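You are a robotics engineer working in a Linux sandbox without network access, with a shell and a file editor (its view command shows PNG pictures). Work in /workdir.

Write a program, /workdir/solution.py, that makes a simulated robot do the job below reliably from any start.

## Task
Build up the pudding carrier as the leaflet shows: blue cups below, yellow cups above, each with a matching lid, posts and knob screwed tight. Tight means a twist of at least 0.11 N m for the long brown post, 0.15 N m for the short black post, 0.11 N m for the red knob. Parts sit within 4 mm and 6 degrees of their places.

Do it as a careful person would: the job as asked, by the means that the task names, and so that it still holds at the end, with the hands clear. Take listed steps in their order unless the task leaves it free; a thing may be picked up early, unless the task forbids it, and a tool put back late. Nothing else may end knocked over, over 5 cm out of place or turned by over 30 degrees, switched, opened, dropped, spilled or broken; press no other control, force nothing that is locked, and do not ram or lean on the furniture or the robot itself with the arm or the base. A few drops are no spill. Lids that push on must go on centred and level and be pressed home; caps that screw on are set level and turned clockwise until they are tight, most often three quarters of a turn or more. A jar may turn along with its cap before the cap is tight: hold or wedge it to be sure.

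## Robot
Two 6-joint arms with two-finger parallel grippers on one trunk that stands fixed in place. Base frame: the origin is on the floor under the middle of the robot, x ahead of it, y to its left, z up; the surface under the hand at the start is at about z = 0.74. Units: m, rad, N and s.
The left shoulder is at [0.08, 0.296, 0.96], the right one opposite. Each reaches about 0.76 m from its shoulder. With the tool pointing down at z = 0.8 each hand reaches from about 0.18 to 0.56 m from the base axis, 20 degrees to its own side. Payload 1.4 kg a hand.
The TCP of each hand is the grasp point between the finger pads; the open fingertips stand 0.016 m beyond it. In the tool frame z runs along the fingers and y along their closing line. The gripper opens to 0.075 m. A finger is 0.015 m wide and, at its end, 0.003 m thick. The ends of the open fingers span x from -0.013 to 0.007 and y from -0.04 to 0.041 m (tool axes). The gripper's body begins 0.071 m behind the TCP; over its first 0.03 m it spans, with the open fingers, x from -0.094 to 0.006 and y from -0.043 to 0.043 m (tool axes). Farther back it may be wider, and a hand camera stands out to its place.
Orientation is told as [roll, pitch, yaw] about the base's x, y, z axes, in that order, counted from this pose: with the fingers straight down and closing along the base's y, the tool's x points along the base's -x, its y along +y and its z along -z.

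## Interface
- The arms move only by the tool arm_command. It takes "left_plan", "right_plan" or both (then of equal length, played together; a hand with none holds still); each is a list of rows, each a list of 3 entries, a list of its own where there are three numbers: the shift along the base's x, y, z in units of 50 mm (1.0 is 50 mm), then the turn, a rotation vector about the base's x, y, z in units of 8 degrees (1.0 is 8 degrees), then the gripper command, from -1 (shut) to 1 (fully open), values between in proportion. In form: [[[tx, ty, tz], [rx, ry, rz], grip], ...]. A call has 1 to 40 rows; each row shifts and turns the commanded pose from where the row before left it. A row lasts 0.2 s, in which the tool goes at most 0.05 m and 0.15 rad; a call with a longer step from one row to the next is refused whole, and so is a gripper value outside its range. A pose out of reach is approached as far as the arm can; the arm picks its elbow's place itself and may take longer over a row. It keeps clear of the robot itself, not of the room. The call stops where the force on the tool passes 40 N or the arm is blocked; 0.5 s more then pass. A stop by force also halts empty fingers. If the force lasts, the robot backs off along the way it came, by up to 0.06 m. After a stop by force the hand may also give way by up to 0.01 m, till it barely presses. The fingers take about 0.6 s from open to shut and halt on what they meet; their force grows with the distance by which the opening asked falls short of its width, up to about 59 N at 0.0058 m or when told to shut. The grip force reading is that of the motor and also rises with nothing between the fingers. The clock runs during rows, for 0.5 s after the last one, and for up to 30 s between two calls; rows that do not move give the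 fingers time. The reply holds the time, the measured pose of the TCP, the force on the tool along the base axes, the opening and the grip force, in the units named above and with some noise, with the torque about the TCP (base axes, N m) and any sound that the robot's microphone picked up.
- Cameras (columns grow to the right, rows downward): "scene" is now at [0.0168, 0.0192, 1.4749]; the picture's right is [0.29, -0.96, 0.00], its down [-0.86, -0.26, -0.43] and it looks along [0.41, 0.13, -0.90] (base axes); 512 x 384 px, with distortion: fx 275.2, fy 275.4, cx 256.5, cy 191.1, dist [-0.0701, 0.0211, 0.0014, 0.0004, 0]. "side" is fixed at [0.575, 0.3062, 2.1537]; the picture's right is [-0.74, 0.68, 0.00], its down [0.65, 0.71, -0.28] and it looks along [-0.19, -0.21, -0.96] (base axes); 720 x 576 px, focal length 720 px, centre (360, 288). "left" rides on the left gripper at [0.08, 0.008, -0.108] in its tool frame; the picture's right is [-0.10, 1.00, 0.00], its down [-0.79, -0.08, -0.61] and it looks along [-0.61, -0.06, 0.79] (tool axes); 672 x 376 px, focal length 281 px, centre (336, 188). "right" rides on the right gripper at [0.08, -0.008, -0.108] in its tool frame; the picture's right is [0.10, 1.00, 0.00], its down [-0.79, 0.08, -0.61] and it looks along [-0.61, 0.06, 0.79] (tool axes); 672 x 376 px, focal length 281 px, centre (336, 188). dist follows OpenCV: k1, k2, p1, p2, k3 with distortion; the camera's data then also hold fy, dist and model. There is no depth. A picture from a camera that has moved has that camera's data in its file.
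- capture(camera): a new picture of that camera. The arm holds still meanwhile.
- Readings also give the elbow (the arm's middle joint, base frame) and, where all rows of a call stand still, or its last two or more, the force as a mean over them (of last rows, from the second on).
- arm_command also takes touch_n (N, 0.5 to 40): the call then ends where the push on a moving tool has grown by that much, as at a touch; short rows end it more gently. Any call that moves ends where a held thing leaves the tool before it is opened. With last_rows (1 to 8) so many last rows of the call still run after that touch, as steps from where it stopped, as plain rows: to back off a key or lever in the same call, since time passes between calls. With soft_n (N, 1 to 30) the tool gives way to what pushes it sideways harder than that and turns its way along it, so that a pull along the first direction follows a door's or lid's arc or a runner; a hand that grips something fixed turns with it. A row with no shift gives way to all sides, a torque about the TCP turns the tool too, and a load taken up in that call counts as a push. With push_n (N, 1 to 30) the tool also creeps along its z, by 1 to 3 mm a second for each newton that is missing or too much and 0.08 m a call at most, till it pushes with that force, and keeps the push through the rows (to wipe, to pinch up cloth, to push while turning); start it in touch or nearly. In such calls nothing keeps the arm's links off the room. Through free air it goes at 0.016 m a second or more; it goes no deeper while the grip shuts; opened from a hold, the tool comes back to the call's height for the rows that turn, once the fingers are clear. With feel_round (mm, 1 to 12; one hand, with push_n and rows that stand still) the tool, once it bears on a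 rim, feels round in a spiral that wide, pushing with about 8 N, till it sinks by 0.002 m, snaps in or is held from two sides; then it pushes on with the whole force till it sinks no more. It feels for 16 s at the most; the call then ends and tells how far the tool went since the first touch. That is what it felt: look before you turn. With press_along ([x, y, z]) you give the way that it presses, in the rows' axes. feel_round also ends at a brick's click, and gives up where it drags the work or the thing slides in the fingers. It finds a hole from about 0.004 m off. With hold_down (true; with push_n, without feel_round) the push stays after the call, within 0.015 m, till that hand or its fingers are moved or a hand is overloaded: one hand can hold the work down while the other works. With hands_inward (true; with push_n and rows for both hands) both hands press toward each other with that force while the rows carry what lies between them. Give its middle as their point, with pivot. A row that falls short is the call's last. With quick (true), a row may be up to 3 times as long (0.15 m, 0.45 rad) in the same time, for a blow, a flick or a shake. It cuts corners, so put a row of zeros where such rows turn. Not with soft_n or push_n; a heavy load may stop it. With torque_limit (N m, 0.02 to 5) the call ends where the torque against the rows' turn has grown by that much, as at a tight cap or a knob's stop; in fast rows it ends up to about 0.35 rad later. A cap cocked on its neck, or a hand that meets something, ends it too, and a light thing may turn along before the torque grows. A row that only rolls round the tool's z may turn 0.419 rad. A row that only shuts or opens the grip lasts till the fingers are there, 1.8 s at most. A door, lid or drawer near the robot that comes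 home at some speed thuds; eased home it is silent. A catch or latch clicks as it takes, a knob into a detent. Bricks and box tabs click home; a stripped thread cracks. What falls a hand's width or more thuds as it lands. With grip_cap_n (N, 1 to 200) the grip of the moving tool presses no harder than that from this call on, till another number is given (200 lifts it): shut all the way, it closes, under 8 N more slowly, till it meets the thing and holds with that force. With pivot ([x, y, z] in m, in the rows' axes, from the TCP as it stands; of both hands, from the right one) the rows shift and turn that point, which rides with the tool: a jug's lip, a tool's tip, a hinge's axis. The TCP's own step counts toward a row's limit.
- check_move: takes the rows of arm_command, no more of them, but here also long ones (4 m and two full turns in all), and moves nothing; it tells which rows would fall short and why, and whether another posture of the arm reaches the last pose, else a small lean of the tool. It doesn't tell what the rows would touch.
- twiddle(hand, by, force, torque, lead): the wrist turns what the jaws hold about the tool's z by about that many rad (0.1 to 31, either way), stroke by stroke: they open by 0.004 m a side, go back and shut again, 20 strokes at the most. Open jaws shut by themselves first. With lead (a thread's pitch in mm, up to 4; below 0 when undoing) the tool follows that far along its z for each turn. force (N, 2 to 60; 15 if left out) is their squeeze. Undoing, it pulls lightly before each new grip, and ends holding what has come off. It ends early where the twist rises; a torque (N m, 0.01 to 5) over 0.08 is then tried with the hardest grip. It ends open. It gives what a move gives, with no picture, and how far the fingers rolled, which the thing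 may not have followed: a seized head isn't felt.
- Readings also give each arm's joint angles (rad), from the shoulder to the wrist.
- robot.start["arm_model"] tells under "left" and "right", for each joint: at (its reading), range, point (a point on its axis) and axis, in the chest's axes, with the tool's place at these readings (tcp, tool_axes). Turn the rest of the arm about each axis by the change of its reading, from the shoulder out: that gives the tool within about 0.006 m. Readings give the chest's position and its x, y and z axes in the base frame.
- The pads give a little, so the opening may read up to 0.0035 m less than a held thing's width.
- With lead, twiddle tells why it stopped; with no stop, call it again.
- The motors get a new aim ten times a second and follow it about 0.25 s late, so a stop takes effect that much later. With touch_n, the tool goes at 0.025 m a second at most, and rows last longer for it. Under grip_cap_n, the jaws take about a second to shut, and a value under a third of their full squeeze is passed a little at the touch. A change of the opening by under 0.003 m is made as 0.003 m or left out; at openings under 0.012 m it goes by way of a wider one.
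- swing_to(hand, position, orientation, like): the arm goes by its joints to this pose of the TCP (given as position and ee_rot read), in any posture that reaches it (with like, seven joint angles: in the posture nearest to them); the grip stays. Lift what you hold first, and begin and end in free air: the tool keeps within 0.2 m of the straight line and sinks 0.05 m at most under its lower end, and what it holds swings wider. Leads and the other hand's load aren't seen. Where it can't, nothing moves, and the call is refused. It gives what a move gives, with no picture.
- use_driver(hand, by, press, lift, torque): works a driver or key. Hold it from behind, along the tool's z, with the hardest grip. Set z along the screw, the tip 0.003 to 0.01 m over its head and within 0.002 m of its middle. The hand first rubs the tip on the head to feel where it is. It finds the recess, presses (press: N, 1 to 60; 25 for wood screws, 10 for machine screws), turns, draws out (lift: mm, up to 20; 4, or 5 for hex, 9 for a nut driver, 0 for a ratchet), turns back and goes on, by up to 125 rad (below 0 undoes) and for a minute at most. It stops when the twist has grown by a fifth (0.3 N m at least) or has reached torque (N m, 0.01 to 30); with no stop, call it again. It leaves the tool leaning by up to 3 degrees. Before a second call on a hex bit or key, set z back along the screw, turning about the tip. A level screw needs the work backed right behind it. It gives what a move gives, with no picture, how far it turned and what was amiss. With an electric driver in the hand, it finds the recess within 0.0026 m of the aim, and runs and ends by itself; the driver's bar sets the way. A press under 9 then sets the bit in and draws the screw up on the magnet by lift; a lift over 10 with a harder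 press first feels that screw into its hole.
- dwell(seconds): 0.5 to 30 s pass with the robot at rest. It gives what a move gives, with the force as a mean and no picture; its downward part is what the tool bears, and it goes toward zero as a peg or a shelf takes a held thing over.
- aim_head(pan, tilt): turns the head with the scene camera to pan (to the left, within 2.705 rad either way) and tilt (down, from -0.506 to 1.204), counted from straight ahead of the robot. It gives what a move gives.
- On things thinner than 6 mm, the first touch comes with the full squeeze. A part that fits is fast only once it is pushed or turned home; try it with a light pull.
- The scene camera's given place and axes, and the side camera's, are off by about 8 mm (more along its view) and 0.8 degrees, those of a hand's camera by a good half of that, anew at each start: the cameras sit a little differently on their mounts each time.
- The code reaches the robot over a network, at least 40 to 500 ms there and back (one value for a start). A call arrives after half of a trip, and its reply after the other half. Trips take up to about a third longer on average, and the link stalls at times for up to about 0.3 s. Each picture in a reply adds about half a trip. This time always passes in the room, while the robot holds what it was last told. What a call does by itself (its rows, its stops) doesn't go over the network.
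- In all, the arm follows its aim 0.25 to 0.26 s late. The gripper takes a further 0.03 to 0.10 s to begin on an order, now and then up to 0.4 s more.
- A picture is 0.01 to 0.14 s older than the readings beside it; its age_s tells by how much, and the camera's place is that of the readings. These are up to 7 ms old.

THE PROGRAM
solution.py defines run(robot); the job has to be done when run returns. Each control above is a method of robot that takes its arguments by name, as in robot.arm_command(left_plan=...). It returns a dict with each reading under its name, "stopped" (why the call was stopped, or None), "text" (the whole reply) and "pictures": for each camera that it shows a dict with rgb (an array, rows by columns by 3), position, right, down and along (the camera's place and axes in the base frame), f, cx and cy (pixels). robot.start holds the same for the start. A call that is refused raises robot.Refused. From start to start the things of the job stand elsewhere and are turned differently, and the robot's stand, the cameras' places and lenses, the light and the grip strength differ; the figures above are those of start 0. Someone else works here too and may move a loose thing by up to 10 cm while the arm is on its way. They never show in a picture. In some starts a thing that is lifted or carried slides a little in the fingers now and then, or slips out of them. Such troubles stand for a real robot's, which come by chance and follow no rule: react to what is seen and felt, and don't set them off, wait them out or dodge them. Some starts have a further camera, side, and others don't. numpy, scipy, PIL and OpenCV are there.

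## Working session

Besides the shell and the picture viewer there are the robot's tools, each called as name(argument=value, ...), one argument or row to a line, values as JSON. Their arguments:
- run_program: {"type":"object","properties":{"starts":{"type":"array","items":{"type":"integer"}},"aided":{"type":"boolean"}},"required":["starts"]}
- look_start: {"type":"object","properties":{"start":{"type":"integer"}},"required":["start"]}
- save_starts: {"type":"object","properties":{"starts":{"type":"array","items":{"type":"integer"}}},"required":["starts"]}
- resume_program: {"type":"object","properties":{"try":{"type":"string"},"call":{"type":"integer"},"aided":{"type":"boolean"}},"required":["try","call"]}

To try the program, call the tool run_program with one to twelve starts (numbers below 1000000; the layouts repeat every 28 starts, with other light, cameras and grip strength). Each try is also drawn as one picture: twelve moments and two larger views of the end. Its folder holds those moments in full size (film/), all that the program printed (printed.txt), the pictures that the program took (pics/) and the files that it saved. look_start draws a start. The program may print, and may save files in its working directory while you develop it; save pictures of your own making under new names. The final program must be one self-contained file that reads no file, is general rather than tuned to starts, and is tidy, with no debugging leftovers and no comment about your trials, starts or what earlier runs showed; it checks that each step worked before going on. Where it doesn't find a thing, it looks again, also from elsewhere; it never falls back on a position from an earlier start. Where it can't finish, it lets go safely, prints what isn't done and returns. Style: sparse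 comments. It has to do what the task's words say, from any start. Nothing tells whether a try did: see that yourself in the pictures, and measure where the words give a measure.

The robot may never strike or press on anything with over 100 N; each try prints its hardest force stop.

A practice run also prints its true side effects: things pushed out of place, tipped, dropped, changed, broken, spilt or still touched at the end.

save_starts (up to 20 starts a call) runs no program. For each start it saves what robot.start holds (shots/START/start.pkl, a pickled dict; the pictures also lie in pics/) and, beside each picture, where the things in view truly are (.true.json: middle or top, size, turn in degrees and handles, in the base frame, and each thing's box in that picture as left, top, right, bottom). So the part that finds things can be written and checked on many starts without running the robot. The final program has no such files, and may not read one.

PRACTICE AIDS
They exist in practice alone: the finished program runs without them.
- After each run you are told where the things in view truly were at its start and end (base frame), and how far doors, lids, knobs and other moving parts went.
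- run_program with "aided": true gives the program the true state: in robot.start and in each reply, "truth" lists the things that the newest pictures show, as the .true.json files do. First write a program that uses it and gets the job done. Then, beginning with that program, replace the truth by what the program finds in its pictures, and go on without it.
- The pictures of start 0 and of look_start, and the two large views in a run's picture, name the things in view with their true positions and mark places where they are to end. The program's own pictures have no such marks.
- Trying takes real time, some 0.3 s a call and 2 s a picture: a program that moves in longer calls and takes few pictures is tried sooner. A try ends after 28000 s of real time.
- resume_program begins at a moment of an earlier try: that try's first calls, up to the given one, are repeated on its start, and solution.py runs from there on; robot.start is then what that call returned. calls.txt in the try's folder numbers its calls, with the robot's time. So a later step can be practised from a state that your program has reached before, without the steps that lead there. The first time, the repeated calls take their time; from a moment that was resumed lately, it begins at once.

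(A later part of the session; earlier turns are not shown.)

```bash
cd /workdir && cat t_kn.py t_cp.py t_gh.py t_w1.py stub.py stub_post.py src/dev.py src/devstate.py; cat src/see.py
```

```text
from t_cp import *
J=cp('022_start14',607); W=J.world
W.stand=STAND.copy(); W.find_board(); P=J.planner; P.imagined=None; P.slack=0; P.parked=Planner(W).parked
knob=W.of('knob')[0]; goal=W.of('base')[0].pose@pose(None,(0,0,.169))
for dz in (0,-.0015,-.003):
    knob.T=shifted(knob.T,np.array([0,0,(0.7528+dz)-knob.middle[2]]))
    leg=P.route(knob,goal); T=knob.pose@leg.hold
    print(dz,leg.cost,leg.hand,'tilt',180-tilt_of(T)/DEGREE,'width',leg.width,'band mid in tool',apply(inv(leg.hold),(0,0,.017))*1000,'end tilt',tilt_of(leg.end)/DEGREE, 'x axis z',T[2,0])
    # finger outline in the plane through the knob's axis
    out=np.array([(b,0,z) for z,b,_ in FINGER[:4]][::-1]+[(7,0,16),(7,0,-6)])/1000; X=apply(leg.hold,out); d=unit(leg.hold[:3,0]*(1,1,0))
    print(np.c_[X@d,X[:,2]].T*1000)
import sys; sys.path.insert(0,'/workdir/src')
from job import *
import pickle
np.set_printoptions(precision=3,suppress=True,linewidth=200)
def cp(run,n):
    job=pickle.load(open('/workdir/runs/%s/cp_%04d.pkl'%(run,n),'rb'))
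    P=type(job.planner)(job.world); job.planner.grips,job.planner.skins=P.grips,P.skins
    for t in job.world.things: t.kind=KINDS[t.kind.name]; t.shape=t.kind.shape
    job.world.__dict__.setdefault('wood',{})
    return job
def show(J):
    for t in J.world.things: print(t.kind.name,t.middle,round(np.degrees(tilt_of(t.pose))),t.sightings,'placed' if t.placed else 'held' if t.held else '')
# replay a dev run's survey, listing the things of a kind after each picture
import sys; sys.path.insert(0,'src')
from dev import *; import job
run,N,kind=sys.argv[1],int(sys.argv[2]),sys.argv[3]
L=[r for r in readlog('runs/'+run) if not r[0].startswith('note')]
W=World()
from move import *
def dec(d): return {**d,'pictures':{c:pic(p) for c,p in d.get('pictures',{}).items()}}
class Stop(BaseException): pass
last=[None]
class R:
    Refused=KeyError; start=dec(L[0][2]); n=0
    def note(s,*a,**k): pass
    def checkpoint(s,*a): pass
    def stroke(s,*a): pass
    def drawn(s,W,view):
        cur=[(id(t)%997,t.middle.round(3).tolist(),round(np.degrees(tilt_of(t.pose))),t.sightings,round(float(t.fit.score),2) if t.fit else 0) for t in W.of(kind)]
        key=[(c[0],min(c[3],2)) for c in cur]
        if key!=last[0]: print(s.n,cur)
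        last[0]=key
    def __getattr__(s,name):
        def f(**kw):
            s.n+=1; a,k,rep=L[s.n]
            if a!=name or s.n>=N: print('stop at',s.n,a,name); raise Stop
            return dec(rep)
        return f
import look; look.say=job.say=lambda *a:None
try: job.run(R())
except Stop: pass
import sys; sys.path.insert(0,'src')
from devview import *; from lib0 import load; from mont import mont
import time
np.set_printoptions(precision=1,suppress=True,linewidth=200)
ims=[]
for s in map(int,sys.argv[1:]):
    d,truth=load(s); W=World(); feed(W,d); t=time.time()
    for c in ('scene','right','left'):
        v=W.observe(c,d['pictures'][c]); ims.append(overlay(W,v))
    out,extra=compare(W,truth); ok=[o for o in out if o[1] is not None]; m=np.median([o[1] for o in ok],0) if ok else 0
    print(s,'%.0fs'%(time.time()-t),'base',[b.middle.round(3).tolist() for b in W.of('base')],'off',m,'miss',[o[0] for o in out if o[1] is None],'bad',[(o[0],(o[1]-m).round(),round(o[2])) for o in ok if np.linalg.norm(o[1]-m)>6 or abs(o[2])>10],'extra',[(e.kind.name,e.middle.round(2).tolist()) for e in extra])
mont(ims[:9],'v/a.png',3,.9,False)
import sys; sys.path.insert(0,'/workdir/src')
import job
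from dev import *
def run(robot):
    try: job.run(Dev(robot))
    except Exception: say(traceback.format_exc()); print(traceback.format_exc())
import sys; sys.path.insert(0,'/workdir/src')
import job
from dev import *
step=job.Job.step
job.Job.step=lambda s: not s.places[0].done and step(s)
job.Job.look_ahead=lambda s,p: None
job.Job.finish=lambda s: None
def run(robot):
    try: job.run(Dev(robot))
    except Exception: say(traceback.format_exc()); print(traceback.format_exc())
import os, json, traceback
from devview import *
import devview
class Dev(Logged):
    t=0
    def __init__(s,robot):
        super().__init__(robot); devview.CLOCK[0]=s; os.makedirs('o',exist_ok=True); s.truth=None
    def put(s,name,kw,rep):
        s.t=rep.get('time_s',s.t); s.truth=rep.get('truth') or getattr(s,'truth',None); super().put(name,kw,rep)
    def drawn(s,W,view):
        cv2.imwrite('o/%04d.jpg'%s.n,overlay(W,view),[cv2.IMWRITE_JPEG_QUALITY,88])
    def checkpoint(s,job,tag=''):
        job.robot=None
        for d in job.drives.values(): d.robot=None
        P=job.planner; keep=P.grips,P.skins; P.grips=P.skins=None; L=job.world.lenses; job.world.lenses={}
        pickle.dump(job,open('cp_%04d.pkl'%s.n,'wb')); P.grips,P.skins=keep; job.world.lenses=L
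        s.attach(job); say('checkpoint',tag)
    def attach(s,job):
        job.robot=s
        for d in job.drives.values(): d.robot=s
    def restore(s,run,n):
        job=pickle.load(open('/workdir/runs/%s/cp_%04d.pkl'%(run,n),'rb')); s.n=n; s.attach(job)
        P=type(job.planner)(job.world); job.planner.grips,job.planner.skins=P.grips,P.skins
        for t in job.world.things: t.kind=KINDS[t.kind.name]; t.shape=t.kind.shape
        return job
    def report(s,W):
        if s.truth:
            out,extra=compare(W,s.truth)
            say('truth:',' '.join('%s %s'%(n[:2]+n.split()[-1][:1],'MISSING' if d is None else '(%.0f %.0f %.0f %.0f)%d'%(*d,tl,b.sightings)) for n,d,tl,t,b in out),'extra',[(t.kind.name,t.middle.round(2).tolist(),t.sightings) for t in extra])
    def yaws(s):
        return [next((int(t['yaw']) for t in s.truth or [] if k in t['name']),None) for k in ('long','tier','short','knob')]
    def stroke(s,J,S,limit,reached,stopped,reply):
        h=S.drive.hand; b=J.base.pose; tier=[t for t in J.world.of('tier') if t.placed]
        say('  stroke %.2f %5.1f %4.0f %s Tz %.2f F %.0f'%(limit,reached/DEGREE,S.turned/DEGREE,'trip' if stopped and 'torque' in stopped else stopped,reply[h+'_torque'][2],reply[h+'_grip_force']),s.yaws(),'z %.1f'%(S.thing.T[2,3]*1000),'base',(b[:2,3]-J.world.home[:2])*1000,'%.1f'%(np.arctan2(b[1,0],b[0,0])/DEGREE),*['tier %.1f'%((between(b,t.pose)[5]/DEGREE+60)%120-60) for t in tier])
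import pickle
from world import *
class _P(pickle.Pickler):
    def persistent_id(s,o):
        if isinstance(o,Kind): return ('k',o.name)
        if isinstance(o,Shape): return ('s',next(n for n,k in KINDS.items() if k.shape is o))
        if isinstance(o,(Lens,Edges)): return ('n',0)
class _U(pickle.Unpickler):
    def persistent_load(s,p): return KINDS[p[1]] if p[0]=='k' else KINDS[p[1]].shape if p[0]=='s' else None
def save_state(W,path,*more):
    with open(path,'wb') as f: _P(f).dump((W,*more))
def load_state(path):
    with open(path,'rb') as f: out=_U(f).load()
    out[0].lenses=LENSES.setdefault(path.rsplit('/',2)[0],{}); return out
LENSES={}
from body import *


def soft(x):
    return 1 / (1 + np.exp(-np.clip(x, -30, 30)))


def paint_planes(rgb):
    """How well each pixel matches each paint, from 0 to 1."""
    log = np.log(cv2.GaussianBlur(rgb, (0, 0), 0.5) + 8)
    a, b, light = log[..., 0] - log[..., 1], log[..., 1] - log[..., 2], log.max(2)
    blue = soft(-(a + b + 0.1) / 0.07)
    grey, lit = soft((0.4 - a - b) / 0.07) * (1 - blue), soft((light - 4.15) / 0.1)
    yellowish, reddish = soft((0.3 + 0.25 * b - a) / 0.04), soft((0.42 * a - b) / 0.04)
    return {BLUE: blue, YELLOW: soft((b - 0.72) / 0.07) * yellowish, RED: soft((a - 0.55) / 0.06) * reddish,
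            BROWN: soft((a - 0.54) / 0.035) * (1 - reddish) * (1 - yellowish),
            WHITE: soft((0.45 - a - b) / 0.05) * (1 - blue) * soft((light - 4.5) / 0.1),
            PUDDING: soft((0.75 - a - b) / 0.07) * (1 - blue) * lit,
            BLACK: grey * (1 - lit), STEEL: grey * lit, DARK: (5.6 - light) * 0.8}


class Edges:
    """Points X on a model's edges, with their pixels, normals, weights and the paints on either side.
    A search adds where each was found, how well the paints match there and how far to trust it."""

    def __init__(self, X, uv, normal, depth, weight, paints):
        self.X, self.uv, self.normal, self.depth, self.weight, self.paints = X, uv, normal, depth, weight, paints
        self.found = self.match = self.trust = None


class Fit:
    """A pose in the camera's frame with the information H and the pull g that the edges give about it."""

    def __init__(self, T, H, g, edges, miss):
        self.T, self.H, self.g, self.edges, self.miss = T, H, g, edges, miss
        hits = np.minimum(2 * edges.match, 1) * np.exp(-0.5 * (miss / 0.9) ** 2)
        self.count = edges.weight.sum()
        self.share = hits @ edges.weight / self.count
        self.likeness = self.score = self.size = self.rank = 0.0


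class View:
    """A picture, with the means to fit models to it."""

    def __init__(self, rgb, lens, camera):
        self.lens, self.camera, self.rgb = lens, camera, rgb
        self.planes = paint_planes(self.rgb)
        self.cover = np.full(self.rgb.shape[:2], 9, np.float32)
        self.doubtful, self.depth, self.spots, self.expected = [], None, None, None

    def add_cover(self, blocks, grow):
        """Notes the depth of the robot's own parts, given as (block, pose in the camera's frame), grown by some pixels."""
        depth = np.full(self.cover[::2, ::2].shape, 9, np.float32)
        for block, T in blocks:
            X = apply(T, block.points)
            if X[:, 2].max() > 0.02:
                window = tuple(slice(s.start // 2, (s.stop + 1) // 2) for s in self.lens.window(X))
                rays = self.lens.grid[::2, ::2][window]
                if rays.size:
                    depth[window] = np.minimum(depth[window], block.cast(inv(T)[:3, 3], rays @ T[:3, :3].astype(np.float32)))
        depth = depth.repeat(2, 0).repeat(2, 1)[:self.cover.shape[0], :self.cover.shape[1]]
        self.cover = np.minimum(self.cover, cv2.erode(depth, cv2.getStructuringElement(cv2.MORPH_ELLIPSE, (2 * grow + 1,) * 2)))

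    def free(self, uv, depth):
        return (sample(self.cover, uv, cv2.INTER_NEAREST) > depth) & self.lens.inside(uv, 1)

    def project(self, T, X, tangents):
        C = apply(T, X)
        uv = self.lens.pixels(C)
        run = self.lens.pixels(C + 1e-4 * tangents @ T[:3, :3].T) - uv
        weight = np.minimum(1, np.linalg.norm(run, axis=1) * C[:, 2] / (1e-4 * self.lens.f[0]))
        return uv, unit(run)[:, ::-1] * [1, -1], C[:, 2], weight

    def edges(self, shape, T, others=()):
        step = 3 * max(apply(T, shape.middle)[2], 0.08) / self.lens.f[0]
        rows = shape.contours(inv(T)[:3, 3], step)
        seen = self.project(T, rows[:, :3], rows[:, 3:])
        keep = (seen[2] > 0.03) & self.lens.inside(seen[0]) & self.free(seen[0], seen[2])
        rows, (uv, normal, depth, weight) = rows[keep], (a[keep] for a in seen)
        rays = self.lens.rays(np.r_[uv - 0.6 * normal, uv + 0.6 * normal])
        hit, paints, owner = (a.reshape(2, -1) for a in cast_all([(shape, T), *others], rays))
        plain = paints[0] == paints[1]
        keep = (hit.min(0) > depth - 0.004) & ((owner == 0) & (hit < depth + 0.008)).any(0)
        keep &= ~plain | (paints[0] != NOTHING) & (hit.max(0) > hit.min(0) + 0.005)
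        weight = weight * np.where(plain | np.isin(paints, (NOTHING, STEEL, WHITE)).all(0), 0.4, 1)
        return Edges(rows[keep, :3], uv[keep], normal[keep], depth[keep], weight[keep], paints[:, keep])

    def finger_edges(self, width, T):
        X, tangents, inward = finger_outline(width)
        uv, normal, depth, weight = self.project(T, X, tangents)
        normal *= -np.sign(((self.lens.pixels(apply(T, X + 1e-4 * inward)) - uv) * normal).sum(1))[:, None]
        return Edges(X, uv, normal, 0 * depth, weight, np.outer([DARK, NOTHING], np.ones(len(X), int)))

    def search(self, edges, span):
        """Finds for each point the edge in the picture that has the right paints, within span pixels."""
        steps = np.arange(-span - 3, span + 3.1, 0.5)
        points = edges.uv[:, None] + steps[:, None] * edges.normal[:, None]
        level, plain = np.zeros(points.shape[:2], np.float32), edges.paints[0] == edges.paints[1]
        for paint in set(np.unique(edges.paints)) - {NOTHING} | {DARK}:
            sign = (edges.paints[0] == paint).astype(np.float32) - (edges.paints[1] == paint) + 2.5 * (plain & (paint == DARK))
            if sign.any():
                level[sign != 0] += sign[sign != 0, None] * sample(self.planes[paint], points[sign != 0])
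        fall = cv2.filter2D(level, -1, np.array([[1, 1, 1, 0, -1, -1, -1]], np.float32) / 3) * self.free(points, edges.depth[:, None])
        fall[plain] = np.abs(fall[plain])
        best = ((fall + 0.05) * np.exp(-0.5 * (steps / (span + 0.5)) ** 2) * (np.abs(steps) <= span)).argmax(1)
        shift, fine = steps[best], np.arange(-2.5, 2.6, 0.5)
        for _ in range(2):
            strip = sample(self.rgb, edges.uv[:, None] + (shift[:, None] + fine)[..., None] * edges.normal[:, None])
            contrast = strip[:, 8] - strip[:, 2]
            slope = np.maximum(np.einsum("nsc,nc->ns", strip[:, 2:] - strip[:, :-2], unit(contrast)), 0)
            slope = slope ** 2 * np.exp(-0.5 * (fine[1:-1] / 1.3) ** 2)
            shift = shift + slope @ fine[1:-1] / (slope.sum(1) + 1e-6)
        edges.found = edges.uv + shift[:, None] * edges.normal
        edges.match = np.clip((fall[np.arange(len(best)), best] - 0.1) / 0.3, 0, 1)
        edges.trust = np.maximum(edges.match, 0.3 * (span <= 2)) * np.clip(np.linalg.norm(contrast, axis=1) / 20, 0, 1)

    def misses(self, edges, T):
        C = apply(T, edges.X)
        g = edges.normal * self.lens.f / C[:, 2:]
        g = np.c_[g, -(g * C[:, :2]).sum(1) / C[:, 2]] @ T[:3, :3]
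        return ((edges.found - self.lens.pixels(C)) * edges.normal).sum(1), np.c_[g, np.cross(edges.X, g)]

    def fit(self, outline, prior, spread, spans, T=None):
        """The likeliest pose of a model whose edges outline(T) gives, from a prior pose with covariance spread."""
        T = prior if T is None else T
        for span in spans:
            edges = outline(T)
            if edges.weight.sum() < 6:
                return None
            self.search(edges, span)
            for last in (False, False, True):
                miss, J = self.misses(edges, T)
                w = edges.trust * edges.weight / ((1 + (miss / (0.3 * span + 0.2)) ** 2) * (0.5 + span / 6)) ** 2
                H, g = J.T @ (w[:, None] * J), J.T @ (w * miss)
                if not last:
                    T = nudged(prior, spread @ np.linalg.solve(np.eye(6) + H @ spread, g + H @ between(prior, T)))
        return Fit(T, H, g, edges, miss)

    def render(self, shape, T, others=(), margin=0, stride=1):
        """The window round a thing, the paints that show of it there, and where nothing else is expected."""
        window = tuple(slice(s.start, s.stop, stride) for s in self.lens.window(apply(T, shape.hull), margin))
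        rays = self.lens.grid[window]
        depth, paint, owner = (a.reshape(rays.shape[:2]) for a in cast_all([(shape, T), *others], rays.reshape(-1, 3)))
        own = (owner == 0) & (depth < self.cover[window])
        return window, paint * own, (owner < 0) & (self.cover[window] > 8)

    def likeness(self, kind, T, others):
        """The share of a thing's pixels that have its paints, less the same paint spilling round it."""
        pixels = self.lens.f[0] * kind.shape.radius / max(apply(T, kind.shape.middle)[2], 0.05)
        window, paint, empty = self.render(kind.shape, T, others, 8, int(pixels / 14) + 1)
        if (paint > 0).sum() < 12:
            return 0.0
        paints = [p for p in np.unique(paint) if p not in (NOTHING, STEEL)] or [kind.paint]
        weights = np.array([min((paint == p).sum(), 30) + 1 for p in paints])
        shares = [self.planes[p][window][paint == p].sum() / max((paint == p).sum(), 1) for p in paints]
        match = np.exp(np.log(np.add(shares, 0.01)) @ weights / weights.sum())
        near, far = (cv2.dilate((paint > 0).astype(np.uint8), np.ones((k, k))) > 0 for k in (3, 9))
        band = far & ~near & empty
        spill, paper = (self.planes[p][window][band].sum() / (band.sum() + 10) for p in (kind.paint, WHITE))
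        return match - 0.7 * spill - 3 * max(paper - 0.55, 0)

    def slide(self, shape, T, span, planes=None):
        """Shifts a thing in the picture by up to span pixels to where its paints fit best; gives pose and score."""
        middle = apply(T, shape.middle)
        stride = int(self.lens.f[0] * shape.reach / max(middle[2], 0.05) / 18) + 1
        uv = self.lens.pixels(apply(T, shape.hull))
        low, high = np.maximum(uv.min(0) - 2 * stride, -span), np.minimum(uv.max(0) + 2 * stride, self.lens.size + span)
        if (high < low + 3 * stride).any():
            return T, 0.0
        n = int(np.ceil(span / stride))
        grid = np.stack(np.meshgrid(*(np.arange(a - n * stride, b + n * stride, stride) for a, b in zip(low, high))), -1)
        inner = grid[n:-n, n:-n]
        paint = cast_all([(shape, T)], self.lens.rays(inner.reshape(-1, 2)))[1].reshape(inner.shape[:2])
        free, score = self.free(grid, middle[2]), np.zeros((2 * n + 1,) * 2)
        for p in set(np.unique(paint)) - {NOTHING, STEEL}:
            weight = 0.3 if p in (WHITE, PUDDING) else 1
            seen = (sample((planes or self.planes)[p], grid) - 0.4) * free
            score += weight * cv2.matchTemplate(seen, cv2.GaussianBlur((paint == p).astype(np.float32), (0, 0), 0.8), cv2.TM_CCORR)
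        y, x = np.unravel_index(score.argmax(), score.shape)
        target = self.lens.rays(self.lens.pixels(middle) + stride * np.array([x - n, y - n]))
        return pose(exp_rot(np.cross(unit(middle), unit(target)))) @ T, score.max() * (stride * middle[2] / self.lens.f[0]) ** 2
```

```bash
cd /workdir && cat src/devview.py lib0.py t_br.py; ls runs/028_start125/pics | head -30; ls runs; time python t_w1.py 0 1 2 3 4 5 6 7 8
```

```text
from world import *
from devlog import *
def overlay(W,view,s=1,gamma=.7,things=None):
    im=cv2.resize((255*(view.rgb[...,::-1]/255)**gamma).astype(np.uint8),None,fx=s,fy=s,interpolation=cv2.INTER_CUBIC)
    c=cv2.resize((view.cover<8).astype(np.uint8),im.shape[1::-1],interpolation=cv2.INTER_NEAREST); im[(c!=cv2.erode(c,np.ones((2,2))))]=(255,255,0)
    back=inv(view.camera.pose)
    for t in things or W.things:
        T=back@t.pose
        if apply(T,t.shape.middle)[2]<.03: continue
        e=view.edges(t.shape,T,W.others(view,t,T))
        for u in e.uv:
            x,y=np.round((u+.5)*s-.5).astype(int); im[y:y+1+(s>1.5),x:x+1+(s>1.5)]=(0,255,0) if t.seen_at==W.clock else (255,0,255)
    return im[::-1,::-1].copy() if view.rgb.shape[1]==672 else im
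NAMES={'blue cup lid':'blue lid','yellow cup lid':'yellow lid','blue pudding cup':'blue cup','yellow pudding cup':'yellow cup','long brown post':'long post','short black post':'short post','red knob':'knob','upper tier':'tier'}
def compare(W,truth):
    out=[];used=set()
    for t in truth:
        n=NAMES.get(t['name']); c=np.array(t['centre']); L=W.of(n)
        b=min(L,key=lambda x:np.linalg.norm(x.middle-c)) if L else None
        if b is None or np.linalg.norm(b.middle-c)>.04: out.append((n,None,None,t,None)); continue
        used.add(b); out.append((n,(b.middle-c)*1000,np.degrees(tilt_of(b.pose))-t['tilt'],t,b))
    return out,[t for t in W.things if t not in used and t.kind.name!='base']
def feed(W,rep,cmd=None):
    for h in SIDE:
        q=ik(h,read_pose(rep,h))[0]; lag=ik(h,cmd[h])[0]-q if cmd and h in cmd else np.zeros(6)
        W.move_arm(h,q,lag,rep[h+'_grip_width'])
CLOCK=[None]
def say(*a):
    def f(x):
        if isinstance(x,np.ndarray): return np.array2string(x,precision=3 if np.abs(x).max()<2 and x.size==3 else 1,suppress_small=True,max_line_width=200)
        if isinstance(x,(float,np.floating)): return '%.2f'%x
        return str(x)
    r=CLOCK[0]
    with open('dev.txt','a') as o: print(('%d|%.0f'%(r.n,r.t) if r else ''),*map(f,a),file=o)
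import json,glob,pickle,numpy as np,cv2
def load(s):
    d=pickle.load(open(f'shots/{s}/start.pkl','rb'))
    th={}
    for f in glob.glob(f'shots/{s}/pics/*.true.json'):
        for t in json.load(open(f))['things']:
            th[(t['name'],tuple(t['centre']))]=t
    return d,list(th.values())
def proj(p,X):
    X=np.atleast_2d(X)-p['position']
    x=X@p['right'];y=X@p['down'];z=X@p['along']
    x=x/z;y=y/z
    if 'dist' in p:
        k1,k2,p1,p2,k3=p['dist'];r2=x*x+y*y;s=1+k1*r2+k2*r2*r2+k3*r2**3
        x,y=x*s+2*p1*x*y+p2*(r2+2*x*x),y*s+p1*(r2+2*y*y)+2*p2*x*y
    return np.c_[p['f']*x+p['cx'],p.get('fy',p['f'])*y+p['cy']]
def ortho(p,z=0.76,x0=0.1,x1=0.8,y0=-0.55,y1=0.55,res=0.002):
    xs=np.arange(x1,x0,-res);ys=np.arange(y1,y0,-res)
    X,Y=np.meshgrid(xs,ys,indexing='ij')
    uv=proj(p,np.c_[X.ravel(),Y.ravel(),np.full(X.size,z)]).reshape(*X.shape,2).astype(np.float32)
    return cv2.remap(p['rgb'][...,::-1],uv[...,0],uv[...,1],cv2.INTER_CUBIC)
import sys; sys.path.insert(0,'src')
from see import *
ims=[]
for f in sys.argv[1:]:
    rgb=cv2.imread(f)[...,::-1].astype(np.float32); P=paint_planes(rgb)
    log=np.log(cv2.GaussianBlur(rgb,(0,0),0.5)+8); a=log[...,0]-log[...,1]; b=log[...,1]-log[...,2]
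    row=np.hstack([rgb[...,::-1],np.dstack([P[BLUE]+P[WHITE],P[BROWN]+P[WHITE],P[BROWN]+P[RED]+P[WHITE]])*255,cv2.applyColorMap(np.clip(a*255,0,255).astype(np.uint8),cv2.COLORMAP_JET)]).clip(0,255).astype(np.uint8)
    ims.append(cv2.resize(np.hstack([x[::-1,::-1] for x in np.split(row,3,1)]),(1512,282),interpolation=cv2.INTER_AREA))
cv2.imwrite('v/m.png',np.vstack(ims))
000_left.json
000_left.png
000_right.json
000_right.png
000_scene.json
000_scene.png
000_side.json
000_side.png
005_scene.json
005_scene.png
007_scene.json
007_scene.png
009_scene.json
009_scene.png
011_left.json
011_left.png
014_left.json
014_left.png
016_left.json
016_left.png
019_left.json
019_left.png
021_left.json
021_left.png
024_left.json
024_left.png
027_left.json
027_left.png
031_right.json
031_right.png
003_start1
004_start0
005_start0
006_start0
006_start2
007_start0
008_start2
008_start5
009_start0
009_start2
010_start2
011_start2
012_start0
012_start2
013_start0
014_start0
014_start18
015_start0
016_start0
017_start0
017_start15
017_start18
017_start2
018_start15
019_start0
019_start12
019_start15
019_start18
019_start20
019_start25
019_start6
019_start9
020_start25
021_start6
022_start0
022_start1
022_start10
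022_start14
022_start2
022_start22
022_start25
022_start5
023_start10
023_start2
024_start11
024_start12
024_start13
024_start15
024_start16
024_start17
024_start3
024_start4
024_start6
024_start7
024_start8
024_start9
025_start102
025_start103
025_start104
025_start105
025_start106
025_start107
025_start108
025_start109
025_start110
025_start111
025_start112
025_start113
026_start10
026_start102
026_start103
026_start106
026_start109
026_start110
026_start12
026_start6
027_start104
027_start106
027_start107
027_start108
027_start112
027_start113
027_start114
027_start115
027_start116
027_start117
027_start118
027_start119
028_start120
028_start121
028_start122
028_start123
028_start124
028_start125
028_start126
028_start127
028_start128
028_start129
028_start130
028_start131
0 4s base [[0.39, 0.101, 0.767]] off [10.7  0.7 -0.1] miss ['blue lid', 'blue cup', 'yellow lid'] bad [('short post', array([ 3., -3., -4.]), 2)] extra []
1 5s base [[0.521, 0.052, 0.766]] off [-5.7  3.5 -2.9] miss ['yellow cup', 'long post', 'knob'] bad [('tier', array([-6., -1.,  3.]), 0), ('blue lid', array([ 7., -2., -1.]), 1), ('yellow cup', array([ -1., -10.,   1.]), 1), ('yellow cup', array([-21., -11.,   9.]), 0), ('short post', array([ 1.,  8., -5.]), -2)] extra [('yellow lid', [0.66, 0.44, 0.77]), ('yellow lid', [0.68, 0.23, 0.77]), ('short post', [0.82, -0.53, 0.77])]
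2 5s base [[0.52, -0.003, 0.766]] off [-7.1 -2.8 -2.1] miss ['blue cup', 'yellow cup'] bad [('blue lid', array([-5.,  1.,  8.]), 0), ('yellow cup', array([-23., -10.,  -0.]), 1), ('yellow lid', array([ 1.,  1., -1.]), 107), ('short post', array([ 0., -6., -2.]), 1)] extra [('blue lid', [0.67, 0.02, 0.77]), ('yellow lid', [0.62, 0.23, 0.77])]
3 4s base [[0.523, -0.099, 0.767]] off [-4.6  1.6 -1.7] miss ['blue cup', 'yellow cup'] bad [('yellow cup', array([-4.,  3.,  6.]), 1), ('knob', array([ 4., -7., -3.]), 0)] extra [('blue lid', [0.68, 0.1, 0.76]), ('yellow lid', [0.67, -0.04, 0.77])]
4 4s base [[0.478, -0.045, 0.766]] off [-1.9  5.5 -0.2] miss ['tier'] bad [('blue cup', array([ 3.,  5., -3.]), 2), ('blue lid', array([-5.,  0.,  7.]), -1), ('blue lid', array([ 4., -4., -0.]), 105), ('yellow cup', array([-8.,  0.,  7.]), 0), ('yellow lid', array([ 5., -3., -3.]), 0), ('long post', array([-11.,  15.,   8.]), -2), ('knob', array([ 3.,  0., -7.]), 0)] extra []
5 5s base [[0.52, -0.005, 0.766]] off [-7.4 -4.9 -1.1] miss ['blue cup', 'short post'] bad [('yellow cup', array([ 4., -0.,  2.]), 93), ('yellow cup', array([ 3., -3.,  3.]), 94), ('long post', array([-2., -3.,  6.]), 2)] extra [('short post', [0.76, -0.56, 0.76])]
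6 4s base [[0.478, 0.046, 0.767]] off [ 1.6 -3.1 -1.2] miss ['yellow cup'] bad [('short post', array([ 4., -2., -4.]), -1)] extra [('yellow lid', [0.66, 0.1, 0.77])]
7 4s base [[0.478, 0.056, 0.766]] off [-7.3  2.7 -0.7] miss ['knob'] bad [('tier', array([17.,  6.,  1.]), 0), ('blue cup', array([0., 6., 1.]), 0), ('blue lid', array([-7.,  4., -2.]), 1), ('blue cup', array([12., -4.,  1.]), 0), ('blue lid', array([17., -4., -2.]), 1), ('yellow cup', array([-4.,  7.,  1.]), 0), ('yellow cup', array([-8.,  7., -0.]), 1), ('yellow lid', array([-6., -2., -3.]), 1), ('yellow lid', array([23., -4., -2.]), 0), ('long post', array([ 6., -3.,  0.]), -8), ('short post', array([11.,  0., -5.]), 2)] extra []
8 4s base [[0.474, -0.101, 0.767]] off [-4.2 -1.4 -1.2] miss ['blue cup', 'long post'] bad [('blue lid', array([ 1.,  6., -3.]), 1), ('yellow lid', array([-2., -9.,  1.]), 113), ('short post', array([ 3.,  4., -7.]), 3)] extra []
real	0m38.269s
user	0m59.883s
sys	0m0.188s
```

```bash
cd /workdir && cat t_w2.py; cat runs/028_start125/pics/011_left.json; echo; head -50 runs/028_start125/calls.txt | cut -c1-200; cat src/devlog.py; cat t_tp.py; cat src/body.py
```

```text
import sys; sys.path.insert(0,'src')
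from devview import *; from mont import mont
import time
np.set_printoptions(precision=1,suppress=True,linewidth=200)
def replay(run,each=None,stop=9999,W=None):
    L=readlog(run); W=W or World(); cmd={}; truth={}; feed(W,L[0][2]); last=L[0][2]; k=0
    for i,(n,kw,r) in enumerate(L[:stop]):
        if 'time_s' in r: last=r
        if n=='note:cmd': cmd[kw['hand']]=kw['T']; feed(W,last,cmd)
        for t in r.get('truth',[]): truth[t['name'],tuple(t['centre'])]=t
        if n in('start','capture'):
            for c in ('scene','right','left'):
                if c in r['pictures']:
                    v=W.observe(c,pic(r['pictures'][c])); k+=1
                    if each: each(W,v,c,k)
    return W,list(truth.values())
if __name__=='__main__':
  for run in sys.argv[1:]:
    rec=[]; t0=time.time()
    def each(W,v,c,k):
        rec.append(dict(c=c,cam=v.camera.pose.copy(),rgb=v.rgb.astype(np.uint8),cover=v.cover.astype(np.float16),seen=[(t.kind.name,t.pose.copy(),t.fit.score,t.fit.share,t.fit.size,t.fit.count) for t in W.things if t.seen_at==W.clock],doubt=[(t.kind.name,round(s,2),round(l,2)) for t,s,l in v.doubtful]))
    W,truth=replay('runs/'+run,each)
    print(run,len(rec),'views',time.time()-t0); out,extra=compare(W,truth)
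    for n,d,a,t,b in out: print(n,d,a if a is None else round(a,1),b and (b.sightings,b.settled))
    print([(e.kind.name,e.middle.round(3).tolist(),e.sightings) for e in extra],W.of('base')[0].pose[:3,3].round(4).tolist())
    print([(k,r['doubt']) for k,r in enumerate(rec) if r['doubt']][:25])
    for kn in KINDS: 
        a=np.array([s[2:] for r in rec for s in r['seen'] if s[0]==kn])
        if len(a): print(kn,len(a),(100*np.percentile(a[:,0],[10,50,90])).round(),(100*np.percentile(a[:,1],[10,50,90])).round())
    pickle.dump((rec,[(t.kind.name,t.pose) for t in W.things],W.lenses),open(f'v/rec_{run}.pkl','wb'))
{"position": [0.3255, 0.0756, 0.9688], "right": [0.5606, 0.8272, 0.0377], "down": [0.4283, -0.3286, 0.8418], "along": [0.7088, -0.4557, -0.5385], "f": 281.4, "cx": 336.0, "cy": 188.0, "age_s": 0.043}
1 6.0 s arm_command
2 8.1 s arm_command
3 9.4 s aim_head
4 9.6 s capture
5 12.3 s aim_head
6 12.6 s capture
7 15.6 s aim_head
8 15.8 s capture
9 20.1 s arm_command
10 20.4 s capture
11 24.3 s arm_command
12 24.5 s capture
13 27.7 s arm_command
14 27.9 s capture
15 31.1 s arm_command
16 31.3 s capture
17 34.3 s arm_command
18 34.5 s capture
19 38.4 s arm_command
20 38.6 s capture
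21 44.0 s arm_command
22 44.2 s capture
23 49.5 s arm_command
24 52.6 s arm_command
25 52.9 s capture
26 55.8 s arm_command
27 56.1 s capture
28 59.1 s arm_command
29 59.4 s capture
30 62.9 s arm_command
31 63.1 s capture
32 65.5 s arm_command
33 65.7 s capture
34 68.5 s arm_command
35 68.7 s capture
36 74.1 s arm_command
37 74.3 s capture
38 79.1 s arm_command
39 80.6 s aim_head
40 80.9 s capture
41 85.2 s arm_command
42 85.5 s capture
43 88.5 s arm_command
44 88.7 s capture
45 92.5 s arm_command
46 92.8 s capture
47 96.2 s arm_command
48 96.5 s capture
49 101.6 s arm_command
50 101.8 s capture
import pickle, time, cv2, numpy as np
class Logged:
    def __init__(s, robot):
        s.r=robot; s.start=robot.start; s.Refused=robot.Refused; s.f=open('log.pkl','wb'); s.n=0
        s.put('start',{},robot.start)
    def put(s,name,kw,rep):
        d=dict(rep)
        d['pictures']={c:{**p,'rgb':cv2.imencode('.png',p['rgb'])[1]} for c,p in rep.get('pictures',{}).items()}
        pickle.dump((name,kw,d),s.f); s.f.flush()
    def note(s,tag,**kw):
        pickle.dump(('note:'+tag,kw,{}),s.f); s.f.flush()
    def __getattr__(s,name):
        def f(**kw):
            s.n+=1
            rep=getattr(s.r,name)(**kw); s.put(name,kw,rep); return rep
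        return f
def readlog(path):
    if not path.endswith('.pkl'): path+='/log.pkl'
    out=[]
    with open(path,'rb') as f:
        while True:
            try: out.append(pickle.load(f))
            except EOFError: break
    return out
def pic(p):
    return {**p,'rgb':cv2.imdecode(p['rgb'],1)} if p['rgb'].ndim<3 else p
import sys; sys.path.insert(0,'src')
from plan import *; from devview import *; from lib0 import load
B=pickle.load(open('v/bases.pkl','rb')); res={}
for s in range(28):
    d,truth=load(s); b=np.round(B[s][:2]/.05-[.6,0])*.05+[.03,0]
    views=[]
    for c in d['pictures']:
        W=World(); feed(W,d)
        if c in SIDE: continue
        views.append((W,W.open_view(c,d['pictures'][c])))
    L=[]; msg=[]
    for t in truth:
        n=NAMES[t['name']]; k=KINDS[n]; c=np.array(t['centre']); tl=np.radians(t['tilt']); r=c[:2]-b+[.02,0]
        if t['tilt']<3 or t['tilt']>177: az=0
        elif t['tilt']<50:
            e=np.abs(r)-[.16,.38]; az=(np.pi*(r[0]<0) if e[0]>e[1] else np.sign(r[1])*np.pi/2)
        else:
            sc=[]
            azs=np.radians(t['yaw']+np.arange(24)*15)
            for az in azs:
                R=rot(2,az)@rot(1,tl); T=pose(R,c-R@k.shape.middle); tot=0
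                for W,v in views:
                    st,score=v.slide(k.shape,inv(v.camera.pose)@T,9); tot+=score*1e4
                    f=W.attempt(v,Thing(k,T,None),st,spread_of(.003,.03),st)
                    if f: tot+=2*f.score
                sc.append(tot)
            az=azs[np.argmax(sc)]; msg.append('%s %d(%d)'%(n,np.argmax(sc)*15,len(views)))
        R=rot(2,az)@rot(1,tl)
        if n=='tier': R=rot(2,np.radians(t['yaw']+90))
        L.append((n,pose(R,c-R@k.shape.middle)))
    res[s]=(b,L); print(s,msg,flush=True)
pickle.dump(res,open('v/layouts.pkl','wb'))
from parts import *

# A finger in the tool frame (mm): z, the pad's back edge in x, the finger's thickness.
FINGER = np.array([(16, -4, 2.4), (10, -9.9, 3.4), (2, -17.7, 4.6), (-6, -23.6, 5.8), (-10, -26.5, 6.4), (-18, -32.4, 9.3),
                   (-26, -38.3, 12.6), (-34, -44.2, 15.8), (-44, -60, 21), (-56, -98, 29)])
FINGER_FRONT, TOE = 7.0, 0.02
LINK_RADII = 0.05, 0.04, 0.042


def camera_mount(hand):
    s = SIDE[hand]
    return rigid([(-0.0975 * s, 0.9952, 0), (-0.7871, -0.0772 * s, -0.612), (-0.609, -0.0596 * s, 0.7909)],
                 (0.0798, 0.0077 * s, -0.1082 if s > 0 else -0.1071))


def finger_corners(rows, side):
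    return np.array([(x, side * (TOE * (16 - z) + y), z) for z, back, thick in rows
                     for x, y in ((back, 0), (back, 0.7 * thick), (FINGER_FRONT, 0), (FINGER_FRONT, thick))]) / 1000


FINGER_BLOCKS = [(side, Block(finger_corners(FINGER[rows], side)))
                 for side in (-1, 1) for rows in ([0, 2, 4], [4, 7], [7, 8], [8, 9])]
HAND_BLOCKS = [Block(points / 1000) for points in (
    box((-100, 9), (-50, 50), (-88, -68)), box((-8, 9), (-50, 50), (-68, -53)), rod((-44, 0, -88), (-44, 0, -215), 31),
    box((-15, 75), (-10, 10), (-128, -116)), box((71, 101), (-22, 22), (-137, -106)))]


def hand_blocks(T, width):
    fingers = [(block, T @ pose(None, (0, side * width / 2, 0))) for side, block in FINGER_BLOCKS]
    return fingers + [(block, T) for block in HAND_BLOCKS]


def finger_outline(width):
    """Points, tangents and inward directions along those edges of the fingers that their own camera sees."""
    z, back, thick = FINGER[:8].T
    lines = [(np.c_[back, 0 * z, z][:7], (1, 0, 0)), (np.c_[FINGER_FRONT + 0 * z, thick, z], (0, -1, 0)),
             (np.array([(5.5, 0.3, 16.1), (-2.5, 0, 16.1)]), (0, 0, -1))]
    out = []
    for side, (edge, inward) in itertools.product((-1, 1), lines):
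        edge = (edge / 1000 + np.outer(width / 2 + TOE * (0.016 - edge[:, 2] / 1000), (0, 1, 0))) * (1, side, 1)
        for a, b in zip(edge, edge[1:]):
            out += [[a + (b - a) * t, unit(b - a), np.multiply(inward, (1, side, 1))] for t in (0.2, 0.4, 0.6, 0.8)]
    return np.swapaxes(out, 0, 1)


def hand_balls():
    """Rows of centre, radius and the finger that the ball moves with (0 for none), which fill the hand."""
    balls = []
    for z in (14.5, 9, 3, -4, -12, -21, -31, -42, -56):
        back, thick = (np.interp(-z, -FINGER[:, 0], FINGER[:, k]) for k in (1, 2))
        r = thick / 2 + 0.3
        for x in np.linspace(back + r, FINGER_FRONT - r, int((FINGER_FRONT - back) / max(7, 1.8 * r)) + 2):
            balls += [(x, side * (TOE * (16 - z) + thick / 2), z, r, side) for side in (-1, 1)]
    balls += [(x, y, -69, 22, 0) for x in (-81, -57, -33, -10) for y in (-33, 0, 33)]
    balls += [(-44, 0, z, 34, 0) for z in (-105, -140, -175, -205)] + [(-84, 0, -97, 20, 0)]
    balls += [(x, 0, -122, 12, 0) for x in (5, 25, 45, 62)] + [(86, y, -121, 21, 0) for y in (-8, 8)]
    return np.array(balls) / (1000, 1000, 1000, 1000, 1)


HAND_BALLS = hand_balls()
LINK_STEPS = np.linspace(0, 1, 6)[:, None]


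def link_ends(hand, q):
    points = chain(hand, q)[0]
    return [points[..., k, :] for k in (1, 2, 3)] + [points[..., 4, :] + 0.03 * unit(points[..., 4, :] - points[..., 3, :])]


def link_balls(hand, q):
    ends = [p[..., None, :] for p in link_ends(hand, q)]
    centres = np.concatenate([a + (b - a) * LINK_STEPS for a, b in zip(ends, ends[1:])], -2)
    return centres, np.repeat(LINK_RADII, len(LINK_STEPS))


def gravity_torques(hand, q):
    points, axes, T = chain(hand, q)
    centres = np.r_[(points[1:4] + points[2:5]) / 2, [points[4] + 0.06 * T[:3, 2]]]
    weights = np.outer([1.4, 1.0, 0.5, 0.9], -9.81 * UP)
    carried = np.array([1, 2, 3, 5]) >= np.arange(6)[:, None]
    return (np.einsum("jkc,jc->jk", np.cross(centres - points[:, None], weights), axes) * carried).sum(1)
```

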